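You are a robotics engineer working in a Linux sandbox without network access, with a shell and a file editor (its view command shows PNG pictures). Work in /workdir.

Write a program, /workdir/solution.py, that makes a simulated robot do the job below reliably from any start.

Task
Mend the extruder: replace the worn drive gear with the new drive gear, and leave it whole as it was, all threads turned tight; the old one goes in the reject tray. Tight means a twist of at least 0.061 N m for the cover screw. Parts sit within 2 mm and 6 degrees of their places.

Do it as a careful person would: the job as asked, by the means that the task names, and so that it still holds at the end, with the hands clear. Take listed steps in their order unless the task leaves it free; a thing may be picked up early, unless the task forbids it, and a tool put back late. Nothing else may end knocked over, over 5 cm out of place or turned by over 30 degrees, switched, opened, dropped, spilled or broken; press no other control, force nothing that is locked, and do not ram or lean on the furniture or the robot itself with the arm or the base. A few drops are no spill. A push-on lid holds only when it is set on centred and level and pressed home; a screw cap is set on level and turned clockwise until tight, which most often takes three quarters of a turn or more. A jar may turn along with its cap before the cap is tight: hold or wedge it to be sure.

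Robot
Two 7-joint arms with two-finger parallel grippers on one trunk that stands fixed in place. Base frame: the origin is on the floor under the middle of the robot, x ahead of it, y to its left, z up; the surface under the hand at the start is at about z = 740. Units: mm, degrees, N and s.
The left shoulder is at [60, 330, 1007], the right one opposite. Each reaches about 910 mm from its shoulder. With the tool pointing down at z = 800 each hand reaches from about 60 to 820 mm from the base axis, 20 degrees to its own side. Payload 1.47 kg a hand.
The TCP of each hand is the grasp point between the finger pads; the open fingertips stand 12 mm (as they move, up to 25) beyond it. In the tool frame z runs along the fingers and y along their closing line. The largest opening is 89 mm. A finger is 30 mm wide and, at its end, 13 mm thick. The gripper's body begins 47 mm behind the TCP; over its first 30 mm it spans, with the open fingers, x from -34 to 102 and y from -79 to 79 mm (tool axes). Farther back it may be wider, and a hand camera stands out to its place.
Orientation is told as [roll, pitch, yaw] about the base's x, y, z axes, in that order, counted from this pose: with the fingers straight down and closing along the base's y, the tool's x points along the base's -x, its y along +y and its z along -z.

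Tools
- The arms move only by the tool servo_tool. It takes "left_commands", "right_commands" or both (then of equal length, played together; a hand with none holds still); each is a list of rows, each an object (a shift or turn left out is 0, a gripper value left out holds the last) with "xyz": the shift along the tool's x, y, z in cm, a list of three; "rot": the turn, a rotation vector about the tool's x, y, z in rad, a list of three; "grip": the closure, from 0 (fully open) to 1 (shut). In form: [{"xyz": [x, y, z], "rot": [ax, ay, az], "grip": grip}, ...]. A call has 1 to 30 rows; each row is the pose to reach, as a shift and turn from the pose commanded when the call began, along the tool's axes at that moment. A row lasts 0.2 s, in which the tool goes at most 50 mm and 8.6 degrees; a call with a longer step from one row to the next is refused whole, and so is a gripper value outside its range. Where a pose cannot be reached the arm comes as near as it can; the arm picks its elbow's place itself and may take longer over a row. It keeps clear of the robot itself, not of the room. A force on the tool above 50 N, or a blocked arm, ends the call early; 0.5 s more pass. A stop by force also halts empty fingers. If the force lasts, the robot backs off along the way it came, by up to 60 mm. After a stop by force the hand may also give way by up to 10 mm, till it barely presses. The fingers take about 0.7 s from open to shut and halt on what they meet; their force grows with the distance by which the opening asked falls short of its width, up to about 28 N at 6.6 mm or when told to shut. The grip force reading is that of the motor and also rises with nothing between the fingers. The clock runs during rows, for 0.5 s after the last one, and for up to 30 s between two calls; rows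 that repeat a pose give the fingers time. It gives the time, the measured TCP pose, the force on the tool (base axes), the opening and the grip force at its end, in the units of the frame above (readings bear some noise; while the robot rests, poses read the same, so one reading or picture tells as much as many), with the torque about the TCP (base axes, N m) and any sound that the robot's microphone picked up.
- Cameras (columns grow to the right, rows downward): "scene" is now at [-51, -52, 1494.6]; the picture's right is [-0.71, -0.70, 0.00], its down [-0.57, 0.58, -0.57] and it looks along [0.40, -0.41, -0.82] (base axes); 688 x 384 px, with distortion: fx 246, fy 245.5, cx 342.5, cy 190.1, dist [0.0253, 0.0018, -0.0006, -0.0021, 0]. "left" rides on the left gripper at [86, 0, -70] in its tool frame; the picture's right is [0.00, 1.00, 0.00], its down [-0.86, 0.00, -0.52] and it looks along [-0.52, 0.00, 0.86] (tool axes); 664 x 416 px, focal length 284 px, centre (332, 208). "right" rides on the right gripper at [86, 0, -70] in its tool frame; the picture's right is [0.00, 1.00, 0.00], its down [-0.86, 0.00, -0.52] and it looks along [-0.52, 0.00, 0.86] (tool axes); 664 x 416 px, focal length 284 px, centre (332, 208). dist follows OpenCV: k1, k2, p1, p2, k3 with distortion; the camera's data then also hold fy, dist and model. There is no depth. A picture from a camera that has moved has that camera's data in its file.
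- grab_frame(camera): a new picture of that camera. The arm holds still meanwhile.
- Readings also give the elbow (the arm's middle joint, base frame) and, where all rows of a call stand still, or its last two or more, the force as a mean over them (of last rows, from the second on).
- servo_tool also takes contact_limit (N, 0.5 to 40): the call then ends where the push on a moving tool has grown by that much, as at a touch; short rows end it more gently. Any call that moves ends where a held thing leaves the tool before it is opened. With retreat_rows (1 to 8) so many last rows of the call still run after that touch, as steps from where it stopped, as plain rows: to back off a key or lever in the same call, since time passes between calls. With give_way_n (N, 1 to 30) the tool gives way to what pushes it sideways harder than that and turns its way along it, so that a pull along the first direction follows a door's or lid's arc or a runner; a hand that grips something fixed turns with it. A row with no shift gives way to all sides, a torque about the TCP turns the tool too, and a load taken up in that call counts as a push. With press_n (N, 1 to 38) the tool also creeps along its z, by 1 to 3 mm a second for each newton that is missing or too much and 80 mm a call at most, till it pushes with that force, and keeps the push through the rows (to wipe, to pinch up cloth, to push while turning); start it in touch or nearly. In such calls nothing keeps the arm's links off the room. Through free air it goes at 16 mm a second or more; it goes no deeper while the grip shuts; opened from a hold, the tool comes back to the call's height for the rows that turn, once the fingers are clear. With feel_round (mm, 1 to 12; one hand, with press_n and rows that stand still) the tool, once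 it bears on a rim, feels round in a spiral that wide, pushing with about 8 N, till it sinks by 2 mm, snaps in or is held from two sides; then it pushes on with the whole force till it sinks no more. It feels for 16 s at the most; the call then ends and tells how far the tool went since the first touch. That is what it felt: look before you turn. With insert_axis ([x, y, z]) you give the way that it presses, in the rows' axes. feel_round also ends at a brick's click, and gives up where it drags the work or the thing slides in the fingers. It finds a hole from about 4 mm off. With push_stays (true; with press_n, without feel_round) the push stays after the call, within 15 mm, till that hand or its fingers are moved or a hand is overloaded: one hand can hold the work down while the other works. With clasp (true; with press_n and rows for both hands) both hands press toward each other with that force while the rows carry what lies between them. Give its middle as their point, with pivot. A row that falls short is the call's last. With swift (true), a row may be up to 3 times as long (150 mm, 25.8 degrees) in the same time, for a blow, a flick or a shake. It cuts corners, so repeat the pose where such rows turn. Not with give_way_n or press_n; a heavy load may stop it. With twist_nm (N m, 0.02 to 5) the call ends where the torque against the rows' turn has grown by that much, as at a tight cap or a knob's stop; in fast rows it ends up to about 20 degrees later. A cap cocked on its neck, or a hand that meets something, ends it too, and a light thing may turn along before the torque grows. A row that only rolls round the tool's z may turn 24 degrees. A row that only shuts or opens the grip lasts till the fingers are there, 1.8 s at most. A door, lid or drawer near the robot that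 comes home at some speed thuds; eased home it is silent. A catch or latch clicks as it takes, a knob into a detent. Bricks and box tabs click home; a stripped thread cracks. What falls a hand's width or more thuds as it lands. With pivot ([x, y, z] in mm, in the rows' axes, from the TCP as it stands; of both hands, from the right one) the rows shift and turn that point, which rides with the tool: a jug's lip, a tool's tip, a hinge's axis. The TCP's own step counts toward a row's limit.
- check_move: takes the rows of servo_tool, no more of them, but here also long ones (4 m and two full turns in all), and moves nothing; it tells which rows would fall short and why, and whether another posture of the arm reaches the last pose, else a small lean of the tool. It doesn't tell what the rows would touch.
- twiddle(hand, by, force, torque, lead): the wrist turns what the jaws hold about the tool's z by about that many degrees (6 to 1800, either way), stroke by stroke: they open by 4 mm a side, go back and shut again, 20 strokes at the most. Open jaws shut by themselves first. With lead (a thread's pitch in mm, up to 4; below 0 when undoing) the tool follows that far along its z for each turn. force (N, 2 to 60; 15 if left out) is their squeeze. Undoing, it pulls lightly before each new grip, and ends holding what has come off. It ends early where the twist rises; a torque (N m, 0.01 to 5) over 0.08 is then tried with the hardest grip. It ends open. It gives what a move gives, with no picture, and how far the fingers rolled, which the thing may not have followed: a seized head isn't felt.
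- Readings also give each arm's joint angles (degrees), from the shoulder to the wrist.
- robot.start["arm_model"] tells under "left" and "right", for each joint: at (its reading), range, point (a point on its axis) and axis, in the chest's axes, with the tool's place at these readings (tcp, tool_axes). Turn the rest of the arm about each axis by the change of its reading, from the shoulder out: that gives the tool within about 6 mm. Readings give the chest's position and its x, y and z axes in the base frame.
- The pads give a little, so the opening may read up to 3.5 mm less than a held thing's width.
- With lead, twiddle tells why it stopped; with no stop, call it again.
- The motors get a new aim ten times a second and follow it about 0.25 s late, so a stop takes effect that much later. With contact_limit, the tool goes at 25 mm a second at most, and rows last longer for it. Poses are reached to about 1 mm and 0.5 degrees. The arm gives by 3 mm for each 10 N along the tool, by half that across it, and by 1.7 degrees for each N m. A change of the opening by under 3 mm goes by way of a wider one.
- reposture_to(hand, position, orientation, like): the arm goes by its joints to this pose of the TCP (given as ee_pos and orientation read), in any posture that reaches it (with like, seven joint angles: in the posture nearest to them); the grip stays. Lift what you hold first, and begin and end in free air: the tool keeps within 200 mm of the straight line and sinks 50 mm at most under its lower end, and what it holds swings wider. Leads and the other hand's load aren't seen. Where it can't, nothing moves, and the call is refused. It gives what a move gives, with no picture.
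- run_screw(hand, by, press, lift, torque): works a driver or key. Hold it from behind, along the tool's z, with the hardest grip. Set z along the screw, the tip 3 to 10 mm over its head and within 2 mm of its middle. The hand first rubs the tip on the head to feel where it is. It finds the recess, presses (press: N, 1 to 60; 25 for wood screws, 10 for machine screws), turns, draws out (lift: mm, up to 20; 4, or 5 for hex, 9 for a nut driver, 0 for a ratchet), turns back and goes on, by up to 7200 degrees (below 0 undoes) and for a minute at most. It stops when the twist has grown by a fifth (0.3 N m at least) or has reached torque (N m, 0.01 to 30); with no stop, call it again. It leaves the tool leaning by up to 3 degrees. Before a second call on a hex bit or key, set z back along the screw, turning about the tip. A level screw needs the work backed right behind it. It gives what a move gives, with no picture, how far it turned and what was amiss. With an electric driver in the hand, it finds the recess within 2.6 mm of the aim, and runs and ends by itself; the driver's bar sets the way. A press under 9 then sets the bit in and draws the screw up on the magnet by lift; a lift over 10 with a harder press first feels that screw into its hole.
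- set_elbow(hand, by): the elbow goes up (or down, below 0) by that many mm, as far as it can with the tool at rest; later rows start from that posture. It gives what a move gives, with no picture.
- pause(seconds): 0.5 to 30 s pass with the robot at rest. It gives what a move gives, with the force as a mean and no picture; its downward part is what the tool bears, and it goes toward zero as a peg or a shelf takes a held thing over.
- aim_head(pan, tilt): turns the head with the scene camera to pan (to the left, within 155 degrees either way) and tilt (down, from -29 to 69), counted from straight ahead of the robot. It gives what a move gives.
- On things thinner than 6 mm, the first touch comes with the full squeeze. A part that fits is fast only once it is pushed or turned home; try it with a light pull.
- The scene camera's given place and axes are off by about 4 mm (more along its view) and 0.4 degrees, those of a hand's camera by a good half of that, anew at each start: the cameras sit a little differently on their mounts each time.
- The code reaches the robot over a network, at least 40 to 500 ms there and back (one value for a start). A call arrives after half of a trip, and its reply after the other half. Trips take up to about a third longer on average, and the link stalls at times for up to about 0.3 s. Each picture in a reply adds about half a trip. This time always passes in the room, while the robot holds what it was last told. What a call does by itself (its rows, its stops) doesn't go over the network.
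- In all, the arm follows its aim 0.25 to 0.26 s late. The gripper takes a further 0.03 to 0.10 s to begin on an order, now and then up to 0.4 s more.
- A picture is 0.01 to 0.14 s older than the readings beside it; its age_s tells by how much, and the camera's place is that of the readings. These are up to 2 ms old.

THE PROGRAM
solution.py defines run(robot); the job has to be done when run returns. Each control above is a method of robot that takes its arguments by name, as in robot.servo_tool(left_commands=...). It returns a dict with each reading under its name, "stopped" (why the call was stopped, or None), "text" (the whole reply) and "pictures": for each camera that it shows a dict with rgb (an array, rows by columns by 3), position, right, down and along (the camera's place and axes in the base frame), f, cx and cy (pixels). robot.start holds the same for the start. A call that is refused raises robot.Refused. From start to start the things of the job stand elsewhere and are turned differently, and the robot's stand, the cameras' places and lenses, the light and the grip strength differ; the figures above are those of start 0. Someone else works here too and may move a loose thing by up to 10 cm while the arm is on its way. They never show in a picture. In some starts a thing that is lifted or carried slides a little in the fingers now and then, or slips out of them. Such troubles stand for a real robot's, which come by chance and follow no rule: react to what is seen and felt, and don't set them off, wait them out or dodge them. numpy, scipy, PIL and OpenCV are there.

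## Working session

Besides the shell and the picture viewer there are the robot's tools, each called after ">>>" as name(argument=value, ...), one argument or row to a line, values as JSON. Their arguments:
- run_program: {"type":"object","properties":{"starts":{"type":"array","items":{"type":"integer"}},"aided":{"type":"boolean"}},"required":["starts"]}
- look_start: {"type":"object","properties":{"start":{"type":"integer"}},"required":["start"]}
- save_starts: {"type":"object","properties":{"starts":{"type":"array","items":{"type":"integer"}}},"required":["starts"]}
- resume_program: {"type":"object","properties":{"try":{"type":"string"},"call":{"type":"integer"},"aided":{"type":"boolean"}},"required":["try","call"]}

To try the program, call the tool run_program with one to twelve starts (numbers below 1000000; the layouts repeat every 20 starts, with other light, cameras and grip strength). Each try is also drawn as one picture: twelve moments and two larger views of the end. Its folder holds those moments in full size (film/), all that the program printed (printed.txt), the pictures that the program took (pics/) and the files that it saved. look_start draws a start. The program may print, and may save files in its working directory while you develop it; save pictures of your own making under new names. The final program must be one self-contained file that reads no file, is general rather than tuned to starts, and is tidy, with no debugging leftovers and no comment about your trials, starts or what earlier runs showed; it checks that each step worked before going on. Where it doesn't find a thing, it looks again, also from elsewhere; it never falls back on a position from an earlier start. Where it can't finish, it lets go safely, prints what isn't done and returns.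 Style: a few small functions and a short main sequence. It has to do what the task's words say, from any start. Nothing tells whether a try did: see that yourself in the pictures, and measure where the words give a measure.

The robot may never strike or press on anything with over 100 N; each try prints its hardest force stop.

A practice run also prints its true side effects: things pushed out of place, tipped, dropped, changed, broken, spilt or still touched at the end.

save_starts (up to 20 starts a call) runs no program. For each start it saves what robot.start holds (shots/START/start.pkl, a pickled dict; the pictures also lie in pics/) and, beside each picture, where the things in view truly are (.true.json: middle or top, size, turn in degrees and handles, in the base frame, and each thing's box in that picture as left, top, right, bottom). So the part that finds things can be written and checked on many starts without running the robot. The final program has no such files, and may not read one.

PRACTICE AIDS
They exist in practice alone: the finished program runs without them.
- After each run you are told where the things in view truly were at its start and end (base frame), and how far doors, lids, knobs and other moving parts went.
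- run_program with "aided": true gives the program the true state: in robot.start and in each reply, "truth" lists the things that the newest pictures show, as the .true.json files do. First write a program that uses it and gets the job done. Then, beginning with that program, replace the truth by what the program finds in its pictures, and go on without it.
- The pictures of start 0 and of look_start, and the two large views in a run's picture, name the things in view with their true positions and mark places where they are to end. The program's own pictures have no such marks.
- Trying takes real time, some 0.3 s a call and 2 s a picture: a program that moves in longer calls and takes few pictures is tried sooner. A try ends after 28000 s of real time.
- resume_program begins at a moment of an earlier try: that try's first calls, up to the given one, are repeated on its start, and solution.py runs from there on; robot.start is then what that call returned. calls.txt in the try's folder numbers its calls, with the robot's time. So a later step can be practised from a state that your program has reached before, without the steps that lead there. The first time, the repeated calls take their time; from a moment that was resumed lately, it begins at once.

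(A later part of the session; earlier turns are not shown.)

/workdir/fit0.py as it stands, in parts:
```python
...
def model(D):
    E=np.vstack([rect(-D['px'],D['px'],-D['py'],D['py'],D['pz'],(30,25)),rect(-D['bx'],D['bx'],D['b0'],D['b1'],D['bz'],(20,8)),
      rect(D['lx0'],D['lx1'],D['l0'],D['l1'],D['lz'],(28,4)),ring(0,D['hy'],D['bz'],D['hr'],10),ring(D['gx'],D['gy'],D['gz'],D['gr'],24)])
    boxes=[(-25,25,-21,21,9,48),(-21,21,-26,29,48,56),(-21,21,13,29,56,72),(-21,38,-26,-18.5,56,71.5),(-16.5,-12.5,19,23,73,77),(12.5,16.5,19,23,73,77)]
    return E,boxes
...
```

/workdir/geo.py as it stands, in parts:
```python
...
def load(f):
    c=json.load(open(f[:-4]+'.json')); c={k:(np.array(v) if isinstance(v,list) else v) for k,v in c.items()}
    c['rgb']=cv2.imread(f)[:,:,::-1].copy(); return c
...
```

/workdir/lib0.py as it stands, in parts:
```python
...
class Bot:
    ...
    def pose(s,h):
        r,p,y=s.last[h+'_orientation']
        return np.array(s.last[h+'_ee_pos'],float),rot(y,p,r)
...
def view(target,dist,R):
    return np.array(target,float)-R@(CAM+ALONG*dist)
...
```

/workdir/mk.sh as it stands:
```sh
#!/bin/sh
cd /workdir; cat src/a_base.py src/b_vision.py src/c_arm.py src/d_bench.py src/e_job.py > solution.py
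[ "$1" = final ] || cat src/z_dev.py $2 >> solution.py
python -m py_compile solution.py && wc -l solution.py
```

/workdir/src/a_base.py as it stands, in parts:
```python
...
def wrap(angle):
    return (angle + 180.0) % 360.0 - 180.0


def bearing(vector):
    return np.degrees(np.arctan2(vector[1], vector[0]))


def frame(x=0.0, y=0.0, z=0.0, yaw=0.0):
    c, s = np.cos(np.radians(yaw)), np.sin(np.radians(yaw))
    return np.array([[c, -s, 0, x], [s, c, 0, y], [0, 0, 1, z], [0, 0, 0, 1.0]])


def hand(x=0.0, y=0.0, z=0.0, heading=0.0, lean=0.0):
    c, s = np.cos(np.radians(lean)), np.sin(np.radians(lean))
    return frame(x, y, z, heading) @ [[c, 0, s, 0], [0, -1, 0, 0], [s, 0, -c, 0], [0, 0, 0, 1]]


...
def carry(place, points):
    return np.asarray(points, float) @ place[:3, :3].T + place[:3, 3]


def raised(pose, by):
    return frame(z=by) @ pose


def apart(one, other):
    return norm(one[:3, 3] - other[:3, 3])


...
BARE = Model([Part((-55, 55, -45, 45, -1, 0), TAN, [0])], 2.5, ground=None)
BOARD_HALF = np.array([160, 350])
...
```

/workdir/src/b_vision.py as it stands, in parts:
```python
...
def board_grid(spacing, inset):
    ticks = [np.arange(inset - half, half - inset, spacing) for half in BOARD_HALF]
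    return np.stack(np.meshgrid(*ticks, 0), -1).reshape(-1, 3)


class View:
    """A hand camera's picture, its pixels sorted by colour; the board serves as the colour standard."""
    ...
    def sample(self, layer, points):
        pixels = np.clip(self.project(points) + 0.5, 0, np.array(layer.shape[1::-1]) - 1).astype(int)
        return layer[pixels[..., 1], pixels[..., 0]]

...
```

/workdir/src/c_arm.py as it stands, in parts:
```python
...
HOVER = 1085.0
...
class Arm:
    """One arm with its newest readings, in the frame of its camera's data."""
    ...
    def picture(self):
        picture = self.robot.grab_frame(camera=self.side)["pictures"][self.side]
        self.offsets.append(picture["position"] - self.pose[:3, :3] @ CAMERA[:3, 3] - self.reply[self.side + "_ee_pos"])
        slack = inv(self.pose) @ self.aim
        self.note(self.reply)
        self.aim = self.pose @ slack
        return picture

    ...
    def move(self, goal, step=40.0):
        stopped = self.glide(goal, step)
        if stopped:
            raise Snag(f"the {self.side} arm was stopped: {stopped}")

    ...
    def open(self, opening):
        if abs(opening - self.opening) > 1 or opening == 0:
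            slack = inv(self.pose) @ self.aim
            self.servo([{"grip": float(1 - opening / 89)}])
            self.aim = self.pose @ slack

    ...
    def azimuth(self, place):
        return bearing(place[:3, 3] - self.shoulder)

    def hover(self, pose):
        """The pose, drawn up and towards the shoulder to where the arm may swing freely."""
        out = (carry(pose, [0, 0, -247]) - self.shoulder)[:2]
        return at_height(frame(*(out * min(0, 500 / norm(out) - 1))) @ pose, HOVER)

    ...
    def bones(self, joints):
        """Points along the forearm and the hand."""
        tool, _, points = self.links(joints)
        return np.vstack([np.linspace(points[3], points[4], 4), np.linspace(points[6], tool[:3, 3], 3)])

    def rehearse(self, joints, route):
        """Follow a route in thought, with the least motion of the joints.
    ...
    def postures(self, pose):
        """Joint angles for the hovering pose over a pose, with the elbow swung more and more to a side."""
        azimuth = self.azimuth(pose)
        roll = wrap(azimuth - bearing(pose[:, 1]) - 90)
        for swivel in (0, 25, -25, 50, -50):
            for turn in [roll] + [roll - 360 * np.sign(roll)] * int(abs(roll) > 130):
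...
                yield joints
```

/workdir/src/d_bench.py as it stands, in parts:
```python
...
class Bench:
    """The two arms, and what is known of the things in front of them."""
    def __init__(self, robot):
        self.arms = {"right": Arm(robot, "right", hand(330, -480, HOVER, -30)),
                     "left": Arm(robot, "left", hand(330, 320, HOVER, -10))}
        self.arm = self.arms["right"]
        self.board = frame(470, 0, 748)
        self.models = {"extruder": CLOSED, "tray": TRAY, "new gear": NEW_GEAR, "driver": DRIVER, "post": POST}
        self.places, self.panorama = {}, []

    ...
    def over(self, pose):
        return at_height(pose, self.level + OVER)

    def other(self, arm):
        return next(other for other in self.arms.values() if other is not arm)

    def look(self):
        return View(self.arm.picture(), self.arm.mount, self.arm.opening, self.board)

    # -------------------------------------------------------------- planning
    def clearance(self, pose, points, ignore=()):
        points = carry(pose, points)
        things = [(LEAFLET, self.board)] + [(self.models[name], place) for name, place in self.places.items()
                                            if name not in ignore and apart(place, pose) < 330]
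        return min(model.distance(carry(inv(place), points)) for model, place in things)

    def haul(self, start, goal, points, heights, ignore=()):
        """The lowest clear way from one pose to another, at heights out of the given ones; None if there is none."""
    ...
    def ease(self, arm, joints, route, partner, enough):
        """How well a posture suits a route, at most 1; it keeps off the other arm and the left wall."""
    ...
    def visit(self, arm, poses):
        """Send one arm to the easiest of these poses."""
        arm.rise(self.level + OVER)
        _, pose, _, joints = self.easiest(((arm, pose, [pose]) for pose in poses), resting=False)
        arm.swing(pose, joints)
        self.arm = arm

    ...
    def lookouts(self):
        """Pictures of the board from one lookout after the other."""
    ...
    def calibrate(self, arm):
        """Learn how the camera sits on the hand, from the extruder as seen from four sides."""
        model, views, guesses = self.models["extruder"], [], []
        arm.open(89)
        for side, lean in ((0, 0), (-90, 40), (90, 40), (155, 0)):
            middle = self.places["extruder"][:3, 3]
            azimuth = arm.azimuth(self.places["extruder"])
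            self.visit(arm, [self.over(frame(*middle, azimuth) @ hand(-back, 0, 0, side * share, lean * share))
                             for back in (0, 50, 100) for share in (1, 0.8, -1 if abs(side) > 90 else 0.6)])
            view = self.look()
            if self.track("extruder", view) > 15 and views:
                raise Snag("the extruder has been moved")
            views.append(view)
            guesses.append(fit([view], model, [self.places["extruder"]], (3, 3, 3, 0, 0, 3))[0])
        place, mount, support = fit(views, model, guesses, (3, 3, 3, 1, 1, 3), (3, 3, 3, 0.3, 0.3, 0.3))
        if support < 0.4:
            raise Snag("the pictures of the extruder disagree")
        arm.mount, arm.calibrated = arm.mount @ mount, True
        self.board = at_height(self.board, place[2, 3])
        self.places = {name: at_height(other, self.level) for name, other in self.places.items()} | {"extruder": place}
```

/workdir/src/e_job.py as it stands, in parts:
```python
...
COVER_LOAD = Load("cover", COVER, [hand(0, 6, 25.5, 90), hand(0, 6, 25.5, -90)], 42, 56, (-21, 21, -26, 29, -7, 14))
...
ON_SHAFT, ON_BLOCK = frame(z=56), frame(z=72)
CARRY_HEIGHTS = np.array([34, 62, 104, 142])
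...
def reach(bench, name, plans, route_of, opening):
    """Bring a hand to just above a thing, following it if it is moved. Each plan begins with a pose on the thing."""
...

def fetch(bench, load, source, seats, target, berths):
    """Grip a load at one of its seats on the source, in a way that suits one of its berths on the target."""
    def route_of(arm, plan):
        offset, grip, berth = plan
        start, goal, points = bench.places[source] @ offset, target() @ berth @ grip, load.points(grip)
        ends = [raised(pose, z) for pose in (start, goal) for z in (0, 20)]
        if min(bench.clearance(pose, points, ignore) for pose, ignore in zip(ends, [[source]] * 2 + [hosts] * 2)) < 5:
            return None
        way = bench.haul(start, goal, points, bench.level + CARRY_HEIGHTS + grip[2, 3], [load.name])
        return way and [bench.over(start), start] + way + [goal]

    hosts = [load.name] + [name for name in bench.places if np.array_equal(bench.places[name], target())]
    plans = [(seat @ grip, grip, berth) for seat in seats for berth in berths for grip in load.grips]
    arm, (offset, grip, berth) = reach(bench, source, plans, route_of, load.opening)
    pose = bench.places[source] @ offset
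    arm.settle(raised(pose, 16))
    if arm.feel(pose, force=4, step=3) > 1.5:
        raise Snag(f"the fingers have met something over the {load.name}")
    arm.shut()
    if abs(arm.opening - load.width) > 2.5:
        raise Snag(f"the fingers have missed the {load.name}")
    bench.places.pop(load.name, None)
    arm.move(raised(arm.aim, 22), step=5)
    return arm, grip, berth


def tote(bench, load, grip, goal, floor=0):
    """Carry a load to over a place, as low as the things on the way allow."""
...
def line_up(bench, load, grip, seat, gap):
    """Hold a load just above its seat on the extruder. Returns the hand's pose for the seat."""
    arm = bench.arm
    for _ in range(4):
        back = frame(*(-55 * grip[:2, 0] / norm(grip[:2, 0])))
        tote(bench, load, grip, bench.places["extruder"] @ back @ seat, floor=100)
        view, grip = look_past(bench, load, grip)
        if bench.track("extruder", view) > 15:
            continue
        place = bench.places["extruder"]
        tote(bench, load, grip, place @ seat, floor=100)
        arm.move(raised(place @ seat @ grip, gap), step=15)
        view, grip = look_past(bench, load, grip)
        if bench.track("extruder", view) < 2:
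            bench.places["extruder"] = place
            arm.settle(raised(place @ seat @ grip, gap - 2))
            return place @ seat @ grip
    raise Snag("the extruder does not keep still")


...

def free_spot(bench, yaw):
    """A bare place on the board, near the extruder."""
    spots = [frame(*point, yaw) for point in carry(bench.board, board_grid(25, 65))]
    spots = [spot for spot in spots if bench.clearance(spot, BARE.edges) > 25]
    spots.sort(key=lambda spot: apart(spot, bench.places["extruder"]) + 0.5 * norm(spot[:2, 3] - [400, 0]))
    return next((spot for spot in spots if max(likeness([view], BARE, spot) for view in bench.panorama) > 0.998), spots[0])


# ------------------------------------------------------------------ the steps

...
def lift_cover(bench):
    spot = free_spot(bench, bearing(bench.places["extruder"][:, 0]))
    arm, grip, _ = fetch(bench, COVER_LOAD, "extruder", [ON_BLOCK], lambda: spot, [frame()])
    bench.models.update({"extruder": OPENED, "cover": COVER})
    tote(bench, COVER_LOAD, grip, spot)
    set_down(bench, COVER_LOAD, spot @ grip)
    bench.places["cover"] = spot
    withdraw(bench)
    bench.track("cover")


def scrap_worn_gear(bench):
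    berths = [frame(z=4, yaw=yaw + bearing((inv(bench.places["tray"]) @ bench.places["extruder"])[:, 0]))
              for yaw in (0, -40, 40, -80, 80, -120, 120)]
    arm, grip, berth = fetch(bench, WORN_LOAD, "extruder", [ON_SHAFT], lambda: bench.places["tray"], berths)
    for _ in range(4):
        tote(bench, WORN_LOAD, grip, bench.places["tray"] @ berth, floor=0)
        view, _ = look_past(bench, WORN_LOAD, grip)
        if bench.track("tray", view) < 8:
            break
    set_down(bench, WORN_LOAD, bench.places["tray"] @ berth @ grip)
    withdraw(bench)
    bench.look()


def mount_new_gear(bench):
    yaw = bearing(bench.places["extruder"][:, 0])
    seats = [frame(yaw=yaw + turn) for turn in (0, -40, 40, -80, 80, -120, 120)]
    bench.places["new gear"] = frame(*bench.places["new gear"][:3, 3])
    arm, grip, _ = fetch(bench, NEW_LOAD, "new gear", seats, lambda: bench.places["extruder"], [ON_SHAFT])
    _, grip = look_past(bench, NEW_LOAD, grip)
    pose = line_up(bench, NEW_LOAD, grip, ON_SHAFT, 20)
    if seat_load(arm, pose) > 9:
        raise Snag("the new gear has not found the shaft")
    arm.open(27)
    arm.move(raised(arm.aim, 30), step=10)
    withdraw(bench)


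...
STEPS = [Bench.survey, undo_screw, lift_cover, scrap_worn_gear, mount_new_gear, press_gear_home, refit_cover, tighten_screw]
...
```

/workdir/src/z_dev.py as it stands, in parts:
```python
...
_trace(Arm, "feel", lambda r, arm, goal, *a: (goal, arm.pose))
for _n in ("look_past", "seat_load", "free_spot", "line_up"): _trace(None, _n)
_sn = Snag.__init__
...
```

```bash
cd /workdir && cat > offplan.py <<'E'
import pickle,glob,json,sys,time
exec(''.join(open(f'src/{n}.py').read() for n in('a_base','b_vision','c_arm','d_bench','e_job')))
np.set_printoptions(suppress=True,linewidth=220,precision=1)
class R: pass
def truth(s):
    T={}
    for f in glob.glob(f'shots/{s}/pics/*.true.json'):
        for t in json.load(open(f))['things']: T[t['name']]=t
    return T
def tf(t,z=748): return frame(t['centre'][0],t['centre'][1],z,t['yaw'])
OUT=[]
def glide(self,goal,step,**k):
    L=list(self.rehearse(self.joints,[goal])); self.joints=L[-1][0]; e=min(l[1] for l in L)
    if e<0: OUT.append(f'!!{e:.1f}')
    self.pose=self.aim=goal
Arm.glide=glide
def swing(self,pose,joints):
    if self.pose[2,3]<HOVER-30: self.move(self.hover(self.aim))
    self.joints=joints; self.pose=self.aim=self.hover(pose); self.move(pose)
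Arm.swing=swing
def op(self,o): self.opening=o if o else {27:16,56:42}.get(self.opening,0)
Arm.open=op
def feel(self,goal,force=3,step=2):
    up=3.5 if force==2.5 else 1 if step==1.5 else 0
    self.move(raised(goal,up)); return up
Arm.feel=feel; Arm.press=lambda *a,**k:None
Arm.twiddle=lambda self,by,**k:'come off rose to the torque'
class V:
    def blank(*a): pass
Bench.look=lambda self:V(); Bench.track=lambda self,*a:0
look_past=lambda b,l,g:(V(),g)
likeness=lambda *a:1
def fit(v,m,g,*a): return g[0],np.eye(4),1
_ease=Bench.ease; last=[0]
_easiest=Bench.easiest
def easiest(self,ch,resting=True):
    t=time.time(); r=_easiest(self,ch,resting); arm,plan,route,j=r; o=self.other(arm)
    e=self.ease(arm,j,route,o.bones(next(o.postures(o.rest)) if resting else o.joints),-9)
    P=route[0]
    if resting: OUT.append(f"{arm.side[0]}{np.degrees(np.arctan2(P[2,0],-P[2,2])):.0f}{'' if e>.9 else f'({e:.1f})'}"+(f'[{time.time()-t:.0f}s]' if time.time()-t>5 else ''))
    elif P is not arm.rest and P[2,3]<1000: OUT.append(f"c{np.degrees(np.arctan2(P[2,0],-P[2,2])):.0f}@{wrap(bearing(P[:,1])+90-arm.azimuth(self.places['extruder'])):.0f}")
    return r
Bench.easiest=easiest
def trial(s,seed=None):
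    r=R(); r.start=pickle.load(open(f'shots/{s}/start.pkl','rb')); T=truth(s); b=Bench(r); OUT.clear()
    Arm.picture=lambda self:None
    for k,_ in enumerate(b.lookouts()):
        if k==1: break
    b.board=tf(T['extruder kit board'])@frame(yaw=90); b.panorama=[0]
    b.places={'extruder':tf(T['extruder']),'tray':tf(T['reject tray']),'new gear':tf(T['new drive gear']),'driver':tf(T['hex screwdriver'])}
    if seed is not None:
        rng=np.random.default_rng(seed); n=rng.choice(['extruder','tray','new gear']); r0={'extruder':78,'tray':57,'new gear':15,'driver':20}
        for _ in range(100):
            P=frame(*rng.uniform(-70,70,2))@b.places[n]@frame(yaw=rng.uniform(-20,20))
            if np.all(np.abs(carry(inv(b.board),P[:3,3])[:2])<BOARD_HALF-r0[n]*.7) and all(apart(P,Q)>(r0[n]+r0[m])*.85 for m,Q in b.places.items() if m!=n): b.places[n]=P; break
        OUT.append(n+str(b.places[n][:2,3].round()))
    try:
        for st in STEPS[1:]: st(b); OUT.append('|')
    except Snag as e: OUT.append('SNAG '+st.__name__+' '+str(e))
    return f'{s} '+' '.join(OUT)
if __name__=='__main__':
    from multiprocessing import Pool
    jobs=[(int(a),None) for a in sys.argv[1:]] if sys.argv[1]!='r' else [(k%20,k) for k in range(int(sys.argv[2]),int(sys.argv[3]))]
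    with Pool(2) as p:
        for o in p.starmap(trial,jobs,1): print(o)
E
time OMP_NUM_THREADS=1 OPENBLAS_NUM_THREADS=1 python offplan.py $(seq 0 19)
```

```text
0 r0 c0@0 c40@-90 c40@90 c0@155 r0 | r0 | r30(0.1)[5s] | l38 c0@0 SNAG mount_new_gear no arm has a clear way there
1 r0 c0@0 c32@-72 c40@90 c0@155 r0 | l0(0.2) c0@0 c24@-54 c40@90 c0@155 l0(0.2) | r22 | r30 | r30 | l0 | l0 |
2 r0 c0@0 c40@-90 c40@90 c0@155 r0 | r0(0.7) !!-0.4 | l38 !!-0.5 c0@0 SNAG scrap_worn_gear no arm has a clear way there
3 l0(0.9) c0@-0 SNAG undo_screw no arm has a clear way there
4 r0 c0@0 c24@-54 c40@90 c0@155 r0 | r0 | r22 | l30 c0@0 c24@-54 c40@90 c0@155 l30 | l30 | l0 | l0 |
5 r0 c0@0 c40@-90 c40@90 c0@155 r0 | r0 | r22 | r45 | r30 | r0 | r0 |
6 !!-0.0 l0(0.7) c0@0 SNAG undo_screw no arm has a clear way there
7 r0 c0@0 c40@-90 c40@90 c0@155 r0 | r0 | r30 | l22(0.5)[9s] c0@0 SNAG mount_new_gear no arm has a clear way there
8 l0 c0@0 c24@-54 c40@90 c0@155 l0 | l0(0.6) | r45 c0@0 c32@-72 c32@72 c0@155 r45 | l22(0.4)[11s] !!-1.2 !!-14.9 !!-19.6 !!-19.3 !!-19.3 !!-19.2 !!-19.4 !!-19.8 | r30 SNAG press_gear_home no arm has a clear way there
9 r0 c0@0 c40@-90 c40@90 c0@155 r0 | r0 | r45 | l45 c0@-0 c24@-54 c40@90 c0@155 l45 | l30 | l0 | r0 |
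10 l0 c0@0 c24@-54 c40@90 c0@155 l0 | l0 | l38 | l30(0.3) | l30 | l0 | l0 |
11 r0 c0@0 c40@-90 c40@90 c0@155 r0 | r0(0.5) !!-0.2 | r22(0.6)[6s] !!-0.6 | r22 !!-1.1 !!-1.8 !!-0.6 | r30 | SNAG refit_cover no arm has a clear way there
12 l0 c0@0 c24@-54 c40@90 c0@155 l0 | l0 | l38 | l45 | l30 | l0 | l0 |
13 l0 c0@0 c32@-72 c40@90 c0@155 l0 | l0 | l30(0.4)[6s] | l22 | l30 | l0 | l0 |
14 r0 c0@0 c40@-90 c40@90 c0@155 r0 | r0 | r30 | r30 | r30 | r0 | r0 |
15 r0 c0@0 c32@-72 c40@90 c0@155 r0 | l0 c0@0 c24@-54 c40@90 c0@155 l0 | l45 | l45 | l30 | l0 | r0 |
16 r0 c0@0 c40@-90 c40@90 c0@155 r0 | SNAG lift_cover no arm has a clear way there
17 r0 c0@0 c24@-54 c40@90 c0@155 r0 | r0 | r45 | l30 c0@0 c24@-54 c40@90 c0@155 l30 | l30 | r0 | r0 |
18 r0(0.8) c0@0 c32@-72 c40@90 c0@155 r0(0.8) | l0 c0@0 c24@-54 c40@90 c0@155 l0 | l38 | l30 | l30 | l0 | r0(0.8) |
19 r0 c0@0 c24@-54 c40@90 c0@155 r0 | r0 | r30 | l22[6s] c0@0 c24@-54 c40@90 c0@155 l22 | l30 | l0 | l0 |
real	1m20.850s
user	2m29.139s
sys	0m0.424s
```

```bash
cd /workdir && cat > t4.py <<'E'
import offplan as o, sys
from offplan import *
_e=Bench.easiest
def why(self,ch,resting=True):
    ch=list(ch)
    try: return _e(self,iter(ch),resting)
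    except Snag:
        print('choices',len(ch),{k:(v[:2,3].round().tolist()) for k,v in self.places.items()})
        for arm,plan,route in ch[:int(sys.argv[2])]:
            ot=self.other(arm); partner=ot.bones(next(ot.postures(ot.rest)) if resting else ot.joints); res=[]
            for j in arm.postures(route[0]):
                L=list(arm.rehearse(j,route)); W=np.linspace(arm.joints,j,7)[1:]
                f=lambda Q:(round(max(arm.bones(q)[:,1].max() for q in Q)),round(min(norm(arm.bones(q)[:,None]-partner,axis=2).min() for q in Q)))
                k=np.argmin([l[1] for l in L])
                res.append((round(float(L[k][1]),1),f(W),f([l[0] for l in L])))
            P=route[0]; print(arm.side,P[:3,3].round(),round(bearing(P[:,1])+90),round(np.degrees(np.arctan2(P[2,0],-P[2,2]))),sorted(res)[::-1][:5])
        raise
Bench.easiest=why
for s in sys.argv[1].split(','): print(o.trial(int(s)))
E
python t4.py 2,3,16,11 3
```

```text
choices 9 {'extruder': [437.0, 26.0], 'tray': [465.0, -171.0], 'new gear': [253.0, 117.0], 'driver': [325.0, -159.0], 'cover': [341.0, -54.0]}
left [437.  26. 908.] 231 40 [(-3.8, (305, 496), (190, 457)), (-4.5, (296, 519), (294, 520)), (-4.6, (305, 519), (304, 520)), (-4.7, (314, 519), (316, 520)), (-4.9, (330, 519), (354, 520))]
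left [437.  26. 908.] 249 32 [(-4.4, (302, 422), (144, 392)), (-5.6, (305, 517), (312, 519)), (-5.7, (313, 517), (312, 519)), (-5.8, (320, 517), (319, 519)), (-5.8, (305, 517), (360, 519))]
left [437.  26. 908.] 267 24 [(-5.3, (299, 384), (115, 374)), (-5.9, (301, 454), (168, 429)), (-6.8, (301, 517), (303, 520)), (-7.1, (312, 517), (312, 520)), (-7.3, (328, 517), (328, 520))]
2 r0 c0@0 c40@-90 c40@90 c0@155 r0 | r0(0.7) !!-0.4 | l38 !!-0.5 c0@0 SNAG scrap_worn_gear no arm has a clear way there
choices 9 {'extruder': [468.0, -54.0], 'tray': [507.0, -295.0], 'new gear': [340.0, -147.0], 'driver': [367.0, -285.0]}
left [468. -54. 908.] 227 40 [(-3.5, (309, 424), (113, 419)), (-4.7, (293, 468), (282, 465)), (-4.8, (300, 468), (295, 464)), (-5.0, (310, 468), (313, 463)), (-5.5, (345, 468), (356, 461))]
left [468. -54. 908.] 245 32 [(-4.6, (308, 408), (95, 393)), (-5.9, (290, 456), (286, 457)), (-6.0, (297, 456), (295, 456)), (-6.1, (307, 456), (310, 456)), (-8.4, (548, 463), (539, 482))]
left [468. -54. 908.] 263 24 [(-5.7, (307, 391), (72, 380)), (-6.2, (311, 450), (162, 420)), (-7.4, (287, 450), (286, 452)), (-7.5, (294, 450), (293, 452)), (-7.7, (306, 450), (312, 452))]
3 l0(0.9) c0@-0 SNAG undo_screw no arm has a clear way there
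choices 0 {'extruder': [548.0, -15.0], 'tray': [442.0, -199.0], 'new gear': [409.0, 66.0], 'driver': [430.0, -291.0]}
16 r0 c0@0 c40@-90 c40@90 c0@155 r0 | SNAG lift_cover no arm has a clear way there
choices 2 {'extruder': [503.0, 29.0], 'tray': [533.0, -180.0], 'driver': [393.0, -168.0], 'cover': [385.0, -38.0]}
right [389. -33. 908.] 231 0 [(-0.0, (58, 286), (34, 341)), (-0.2, (62, 280), (34, 341)), (-0.5, (67, 274), (34, 331)), (-0.6, (54, 291), (34, 341)), (-1.2, (48, 299), (34, 341))]
left [389. -33. 908.] 231 0 [(-3.9, (304, 350), (56, 365)), (-4.1, (289, 362), (69, 358)), (-4.9, (295, 408), (151, 380)), (-7.5, (334, 428), (288, 436)), (-8.3, (318, 428), (323, 437))]
11 r0 c0@0 c40@-90 c40@90 c0@155 r0 | r0(0.5) !!-0.2 | r22(0.6) !!-0.6 | r22 !!-1.1 !!-1.8 !!-0.6 | r30 | SNAG refit_cover no arm has a clear way there
```

```bash
cd /workdir && python - <<'E'
s=open('src/c_arm.py').read()
s=s.replace('''        roll = wrap(azimuth - bearing(pose[:, 1]) - 90)
        for swivel in (0, 25, -25, 50, -50):
            for turn in [roll] + [roll - 360 * np.sign(roll)] * int(abs(roll) > 130):
                *_, (joints, _) = self.rehearse(np.array([azimuth - swivel, 5, swivel, 95, 0, 90, turn]), [self.hover(pose)])
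                yield joints
''','''        mirror, roll = self.model["axis"][0, 2], wrap(azimuth - bearing(pose[:, 1]) - 90)
        for swivel in (0, 25, -25, 50, -50):
            for turn in [roll] + [roll - 360 * np.sign(roll)] * int(abs(roll) > 150):
                upright = np.array([mirror * azimuth - swivel, 5, swivel, 95, 0, 90, mirror * turn])
                yield list(self.rehearse(upright, [self.hover(pose)]))[-1][0]
''')
open('src/c_arm.py','w').write(s)
s=open('src/d_bench.py').read()
s=s.replace('''        return View(self.arm.picture(), self.arm.mount, self.arm.opening, self.board)
''','''        self.views.append(View(self.arm.picture(), self.arm.mount, self.arm.opening, self.board))
        return self.views[-1]
''')
s=s.replace("self.places, self.panorama = {}, []","self.places, self.views = {}, []").replace("self.panorama","self.views")
s=s.replace('''            self.visit(arm, [self.over(frame(*middle, azimuth) @ hand(-back, 0, 0, side * share, lean * share))
                             for back in (0, 50, 100) for share in (1, 0.8, -1 if abs(side) > 90 else 0.6)])''','''            self.visit(arm, [self.over(frame(*middle, azimuth) @ hand(-back, 0, 0, heading, lean * share))
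                             for share in (1, 0.7, 0.3) for back in (0, 60) for heading in (side, side * 0.75)])''')
open('src/d_bench.py','w').write(s)
s=open('src/e_job.py').read()
a=s.index("def fetch("); b=s.index("    pose = bench.places[source] @ offset\n    arm.settle")
s=s[:a]+'''def standoff(arm, pose):
    """A pose beside the given one, from which the camera sees past the load."""
    return min((frame(*(frame(yaw=bearing(pose[:, 0]))[:2, :2] @ shift)) @ pose for shift in ([-55, 0], [0, 62], [0, -62])),
               key=lambda beside: abs(norm(carry(beside, [0, 0, -247])[:2] - arm.shoulder[:2]) - 420))


def fetch(bench, load, source, seats, target, berths):
    """Grip a load at one of its seats on the source, in a way that suits one of its berths on the target."""
    def route_of(arm, plan):
        offset, grip, berth = plan
        start, points = bench.places[source] @ offset, load.points(grip)
        goal = bench.places.get(target, np.eye(4)) @ berth @ grip
        if min(bench.clearance(raised(pose, z), points, [load.name, host])
               for pose, host in ((start, source), (goal, target)) for z in (0, 20)) < 5:
            return None
        stops = [start, standoff(arm, goal), goal] if target else [start, goal]
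        ways = [bench.haul(a, b, points, bench.level + CARRY_HEIGHTS + grip[2, 3], [load.name]) for a, b in zip(stops, stops[1:])]
        return all(ways) and [bench.over(start), start] + sum(ways, []) + [goal]

    plans = [(seat @ grip, grip, berth) for seat in seats for berth in berths for grip in load.grips]
    arm, (offset, grip, berth) = reach(bench, source, plans, route_of, load.opening)
'''+s[b:]
s=s.replace('''        back = frame(*(-55 * grip[:2, 0] / norm(grip[:2, 0])))
        tote(bench, load, grip, bench.places["extruder"] @ back @ seat, floor=100)''','''        tote(bench, load, grip, standoff(arm, bench.places["extruder"] @ seat @ grip) @ inv(grip), floor=100)''')
a=s.index("def free_spot("); b=s.index("# ------------------------------------------------------------------ the steps")
s=s[:a]+'''def bare_spots(bench, near):
    """Some places on the board that the newest pictures show to be bare, the handiest first."""
    spots = [frame(*point, bearing(near[:, 0])) for point in carry(bench.board, board_grid(30, 65))]
    spots.sort(key=lambda spot: apart(spot, near) + 0.5 * norm(spot[:2, 3] - [420, 0]))
    found = []
    for spot in spots:
        shown = (view.sample(view.colours, carry(spot, BARE.spots)) for view in reversed(bench.views))
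        colours = next((colours for colours in shown if np.all(colours != UNSEEN)), [UNSEEN])
        if np.mean(colours == TAN) > 0.998 and bench.clearance(spot, BARE.edges) > 25:
            found += [spot] * all(apart(spot, other) > 50 for other in found)
    return found[:6]


'''+s[b:]
s=s.replace('''    spot = free_spot(bench, bearing(bench.places["extruder"][:, 0]))
    arm, grip, _ = fetch(bench, COVER_LOAD, "extruder", [ON_BLOCK], lambda: spot, [frame()])''','''    arm, grip, spot = fetch(bench, COVER_LOAD, "extruder", [ON_BLOCK], None, bare_spots(bench, bench.places["extruder"]))''')
s=s.replace('lambda: bench.places["tray"]','"tray"').replace('lambda: bench.places["extruder"]','"extruder"')
open('src/e_job.py','w').write(s)
s=open('offplan.py').read()
s=s.replace("    def blank(*a): pass","    def blank(*a): pass\n    colours=0\n    def sample(s,a,p): return np.ones(len(p))").replace("b.panorama=[0]","b.views=[V()]")
open('offplan.py','w').write(s)
s=open('src/z_dev.py').read()
s=s.replace('"free_spot", ','')
open('src/z_dev.py','w').write(s)
E
export OMP_NUM_THREADS=1 OPENBLAS_NUM_THREADS=1; time python offplan.py $(seq 0 19) | sed 's/c0@-\?0 c40@-90 c40@90 c0@155/CAL/g'
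```

```text
0 r0 CAL r0 | r0 | l30 CAL l30 | l30 | l30 | l0 | l0 |
1 r0 c0@0 c40@-68 c40@90 c0@155 r0 | l0 CAL l0 | r22 | r30 | r30 | l0 | l0 |
2 r0 CAL r0 | r0 | l22 CAL l22 | l30 | l30 | l0 | l0 |
3 r0(0.5) CAL l0 CAL l0 | l0 | r45 | r30 | r30 | r0 | l0 |
4 r0 c0@0 c40@-68 c40@90 c0@155 r0 | r0 | r22 | l30[6s] CAL l30 | l30 | l0 | l0 |
5 r0 CAL r0 | r0 | r22 | r45 | r30 | r0 | r0 |
6 !!-0.0 r0(0.3) CAL l0(0.4) CAL l0 | l0 | l45 | l30 | l30 | l0 | l0 |
7 r0 CAL r0 | r0 | r30 | l38(0.9)[9s] CAL l38(0.9)[14s] | l30 | l0 | l0 |
8 l0 CAL l0 | l0 | r45 c0@0 c40@-68 c40@68 c0@155 r45 | l45(0.4)[8s] | l30 !!-0.7 | l0 | l0 |
9 r0 CAL r0 | r0 | r45 | l45[9s] CAL l45 | l30 | r0 | r0 |
10 l0 CAL l0 | l0 | l30(0.8) | l22(0.8) | l30 | l0 | l0 |
11 r0 CAL r0 | r0 | l30 CAL l30 | l45 | l30 | l0 | l0 |
12 l0 CAL l0 | l0 | l38 | l45 | l30 | l0 | l0 |
13 l0 CAL l0 | l0 | l30(0.1) | l45 | l30 !!-1.3 | l0 | l0 |
14 r0 CAL r0 | r0 | r30 | r30 | r30 | r0 | r0 |
15 r0 c0@0 c40@-68 c40@90 c0@155 r0 | r0 | r22 | r45 | r30 | r0 | r0 |
16 r0 CAL r0 | r0 | r45 | r30 | r30 | r0 | r0 |
17 r0 c0@0 c40@-68 c40@90 c0@155 r0 | r0 | r45 | l45 CAL l45 | l30 | l0 | r0 |
18 r0(0.8) c0@0 c40@-68 c40@90 c0@155 r0(0.8) | r0 | r22 | r22 | r30 | r0 | r0(0.8) |
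19 r0 c0@0 c28@-68 c40@90 c0@155 r0 | r0 | r30 | l30 CAL l30 | l30 | l0 | l0 |
real	1m29.645s
user	2m50.913s
sys	0m0.158s
```

```bash
cd /workdir && cat mk.sh && wc -l src/*.py && cat src/a_base.py
```

```text
#!/bin/sh
cd /workdir; cat src/a_base.py src/b_vision.py src/c_arm.py src/d_bench.py src/e_job.py > solution.py
[ "$1" = final ] || cat src/z_dev.py $2 >> solution.py
python -m py_compile solution.py && wc -l solution.py
  201 src/a_base.py
  175 src/b_vision.py
  152 src/c_arm.py
  179 src/d_bench.py
  289 src/e_job.py
   75 src/z_dev.py
 1071 total
"""Swap the extruder's worn drive gear for the new one.

Places of things and poses of hands are 4 x 4 frames in the base frame. A hand's heading points
to the camera's side of the gripper, and its fingers lean towards it. Units: mm, degrees, N.
"""
import itertools

import cv2
import numpy as np
from numpy.linalg import inv, norm
from scipy.spatial.transform import Rotation


class Snag(Exception):
    """A step has not gone as planned."""


# ------------------------------------------------------------------ frames

def wrap(angle):
    return (angle + 180.0) % 360.0 - 180.0


def bearing(vector):
    return np.degrees(np.arctan2(vector[1], vector[0]))


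def frame(x=0.0, y=0.0, z=0.0, yaw=0.0):
    c, s = np.cos(np.radians(yaw)), np.sin(np.radians(yaw))
    return np.array([[c, -s, 0, x], [s, c, 0, y], [0, 0, 1, z], [0, 0, 0, 1.0]])


def hand(x=0.0, y=0.0, z=0.0, heading=0.0, lean=0.0):
    c, s = np.cos(np.radians(lean)), np.sin(np.radians(lean))
    return frame(x, y, z, heading) @ [[c, 0, s, 0], [0, -1, 0, 0], [s, 0, -c, 0], [0, 0, 0, 1]]


def nudge(change):
    """The frame of a shift and a rotation vector."""
    result = frame(*change[:3])
    result[:3, :3] = cv2.Rodrigues(np.radians(change[3:]).astype(float))[0]
    return result


def rotation_of(axes):
    return np.degrees(cv2.Rodrigues(axes[:3, :3].copy())[0][:, 0])


def between(start, goal, share):
    way = inv(start) @ goal
    return start @ nudge(np.r_[way[:3, 3], rotation_of(way)] * share)


def carry(place, points):
    return np.asarray(points, float) @ place[:3, :3].T + place[:3, 3]


def raised(pose, by):
    return frame(z=by) @ pose


def apart(one, other):
    return norm(one[:3, 3] - other[:3, 3])


def at_height(pose, z):
    return raised(pose, z - pose[2, 3])


def line(start, goal, step=40.0):
    """Poses from the start (left out) to the goal, in even steps."""
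    count = int(max(apart(start, goal) / step, norm(rotation_of(inv(start) @ goal)) / 7.5)) + 1
    return [between(start, goal, k / count) for k in range(1, count + 1)]


# ------------------------------------------------------------------ shapes

UNSEEN, TAN, GREY, RED, ORANGE, BRASS, BLUE = range(7)


def outline(box, round_, spacing):
    """Points round a box or the cylinder in it, seen from above, with their outward normals."""
    middle, half = (box[1:4:2] + box[0:4:2]) / 2, (box[1:4:2] - box[0:4:2]) / 2
    if round_:
        angles = np.linspace(0, 2 * np.pi, max(8, int(2 * np.pi * half[0] / spacing)), endpoint=False)
        normals = np.c_[np.cos(angles), np.sin(angles)]
        return middle + half * normals, normals
    points, normals = [], []
    for normal in np.array([[1, 0], [0, 1], [-1, 0], [0, -1]]):
        along = half * np.abs(normal[::-1])
        ticks = np.linspace(-1, 1, 3 + int(2 * along.sum() / spacing))[1:-1]
        points.append(middle + half * normal + ticks[:, None] * along)
        normals.append(np.tile(normal, (len(ticks), 1)))
    return np.vstack(points), np.vstack(normals)


def lifted(points, z):
    return np.c_[points, np.broadcast_to(z, len(points))]


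class Part:
    """An upright box (x0, x1, y0, y1, z0, z1) of one colour, or the cylinder that fills it.

    `rims` are the heights of its sharp outlines; a part without a colour is a hole or a marking.
    """

    def __init__(self, box, colour=None, rims=(), round_=False):
        self.box, self.colour, self.rims, self.round = np.array(box, float), colour, rims, round_

    def skin(self, spacing):
        """Points on the top and the sides, kept off the edges."""
        inner = self.box + np.array([1, -1] * 3) * np.repeat(np.minimum(np.diff(self.box)[::2] / 4, 3), 2)
        ticks = [np.linspace(a, b, 2 + int((b - a) / spacing)) for a, b in inner.reshape(3, 2)]
        top = outline(inner, True, spacing)[0] if self.round else np.array(list(itertools.product(*ticks[:2])))
        ring = outline(self.box, self.round, spacing)[0]
        return np.vstack([lifted(top, self.box[5])] + [lifted(ring, z) for z in ticks[2]])

    def hides(self, points, eye, margin):
        """Which of the points lie behind the part, grown by the margin, as seen from the eye."""
        box, way = self.box + np.outer(margin, [-1, 1] * 3), eye - points + 1e-9
        ends = np.sort([(box[:, 0::2] - points) / way, (box[:, 1::2] - points) / way], axis=0)
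        enter, leave = np.maximum(ends[0].max(1), 0), ends[1].min(1)
        if self.round:
            off = points[:, :2] - (box[:, 0:4:2] + box[:, 1:4:2]) / 2
            nearest = np.clip(-(off * way[:, :2]).sum(1) / (way[:, :2] ** 2).sum(1), enter, leave)
            return (enter < leave) & (norm(off + nearest[:, None] * way[:, :2], axis=1) < (box[:, 1] - box[:, 0]) / 2)
        return enter < leave


def box_points(boxes, spacing):
    """Points on the faces of boxes."""
    points = []
    for box in np.array(boxes, float):
        grid = np.array(list(itertools.product(*[np.linspace(a, b, 2 + int((b - a) / spacing)) for a, b in box.reshape(3, 2)])))
        points.append(grid[np.any((grid == box[0::2]) | (grid == box[1::2]), axis=1)])
    return np.vstack(points)


def disc(x, y, radius, z0, z1, colour=None, rims=()):
    return Part((x - radius, x + radius, y - radius, y + radius, z0, z1), colour, rims, round_=True)


class Model:
    """How a thing looks: spots of known colour on it and round its foot, and points on its edges.

    `mark` tells the patch that gives it away: its colour, its height, its least and greatest area.
    `turn` is the angle after which it looks the same again.
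    """

    def __init__(self, parts, spacing, mark=None, ground=TAN, turn=360):
        self.parts, self.spacing, self.mark, self.turn = parts, spacing, mark, turn
        self.solids = [part for part in parts if part.colour]
        foot = parts[0].box + np.array([-1, 1, -1, 1, 0, 0]) * spacing * 0.7
        groups = [(part.skin(spacing * (0.7 if part.colour == RED else 1)), part.colour) for part in self.solids]
        groups += [(lifted(outline(foot, parts[0].round, spacing)[0], foot[4]), ground)] if ground else []
        self.spots = np.vstack([points for points, _ in groups])
        self.colours = np.concatenate([np.full(len(points), colour) for points, colour in groups])
        rims = [(*outline(part.box, part.round, 1.5 if part.round else 2.5), z) for part in parts for z in part.rims]
        self.edges = np.vstack([lifted(points, z) for points, _, z in rims])
        self.normals = np.vstack([lifted(normals, 0) for _, normals, _ in rims])

    def visible(self, points, eye):
        hidden = np.zeros(len(points), bool)
        for part in self.solids:
            on_it = np.all((points > part.box[0::2] - 0.6) & (points < part.box[1::2] + 0.6), axis=1)
            hidden |= part.hides(points, eye, np.where(on_it, -0.05, 0.8))
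        return ~hidden

    def distance(self, points):
        boxes = np.array([part.box for part in self.solids])
        gaps = np.maximum(boxes[:, 0::2] - points[:, None], points[:, None] - boxes[:, 1::2])
        return np.sqrt((np.maximum(gaps, 0) ** 2).sum(2).min())


def cover_parts(z):
    holes = [disc(x, 21, 2.4, z, z + 9, rims=[z + 9]) for x in (-14.3, 14.3)]
    return [Part((-21, 21, -26, 29, z, z + 9), GREY, [z, z + 9])] + holes


def gear_parts(z, colour):
    return [disc(0, 0, 8, z, z + 15, colour, [z, z + 15]), disc(0, 0, 2.6, z, z + 15, rims=[z + 15])]


BODY = [Part((-60, 60, -50, 50, 0, 12), GREY, [0, 12]),
        Part((-26, 26, -21, 21, 12, 48), GREY),
        Part((-21, 21, -26, 29, 48, 56), RED, [48]),
        Part((-21, 21, 13, 29, 56, 72), RED, [72]),
        Part((-21, 38, -26.2, -18.3, 56, 71.6), RED, [71.6])]
SCREW_HEAD = disc(0, 21, 4.25, 81, 86, GREY, [86])
CLOSED = Model(BODY + cover_parts(72) + [SCREW_HEAD], 11, (RED, 62, 60, 4000))
OPENED = Model(BODY + [disc(0, 21, 2.6, 56, 72, rims=[72])], 11, (RED, 62, 60, 5000))
COVER = Model(cover_parts(0), 6, (GREY, 9, 1000, 4000), turn=180)
NEW_GEAR = Model(gear_parts(0, BRASS), 3.5, (BRASS, 12, 30, 700), turn=0)
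WORN_GEAR = Model(gear_parts(0, GREY), 3.5, (GREY, 12, 30, 700), turn=0)
TRAY = Model([Part((-45, 45, -35, 35, 0, 22), ORANGE, [22])], 9, (ORANGE, 15, 1200, 12000), turn=180)
DRIVER = Model([disc(0, 0, 11, 0, 52, GREY), disc(0, 0, 12, 52, 120, BLUE, [120])], 8, (BLUE, 100, 100, 3000), turn=0)
POST = Model([disc(0, 0, 8, 0, 20, GREY, [20])], 3.5, (GREY, 14, 120, 800), turn=0)
BARE = Model([Part((-55, 55, -45, 45, -1, 0), TAN, [0])], 2.5, ground=None)
BOARD_HALF = np.array([160, 350])
BOARD = Model([Part((-160, 160, -350, 350, -8, 0), TAN, [0])], 30, ground=GREY, turn=180)
LEAFLET = Model([Part((185 + 0.35 * z, 500, -600, 600, z, z + 66), GREY, [z]) for z in (0, 66, 132, 198)], 200)
```

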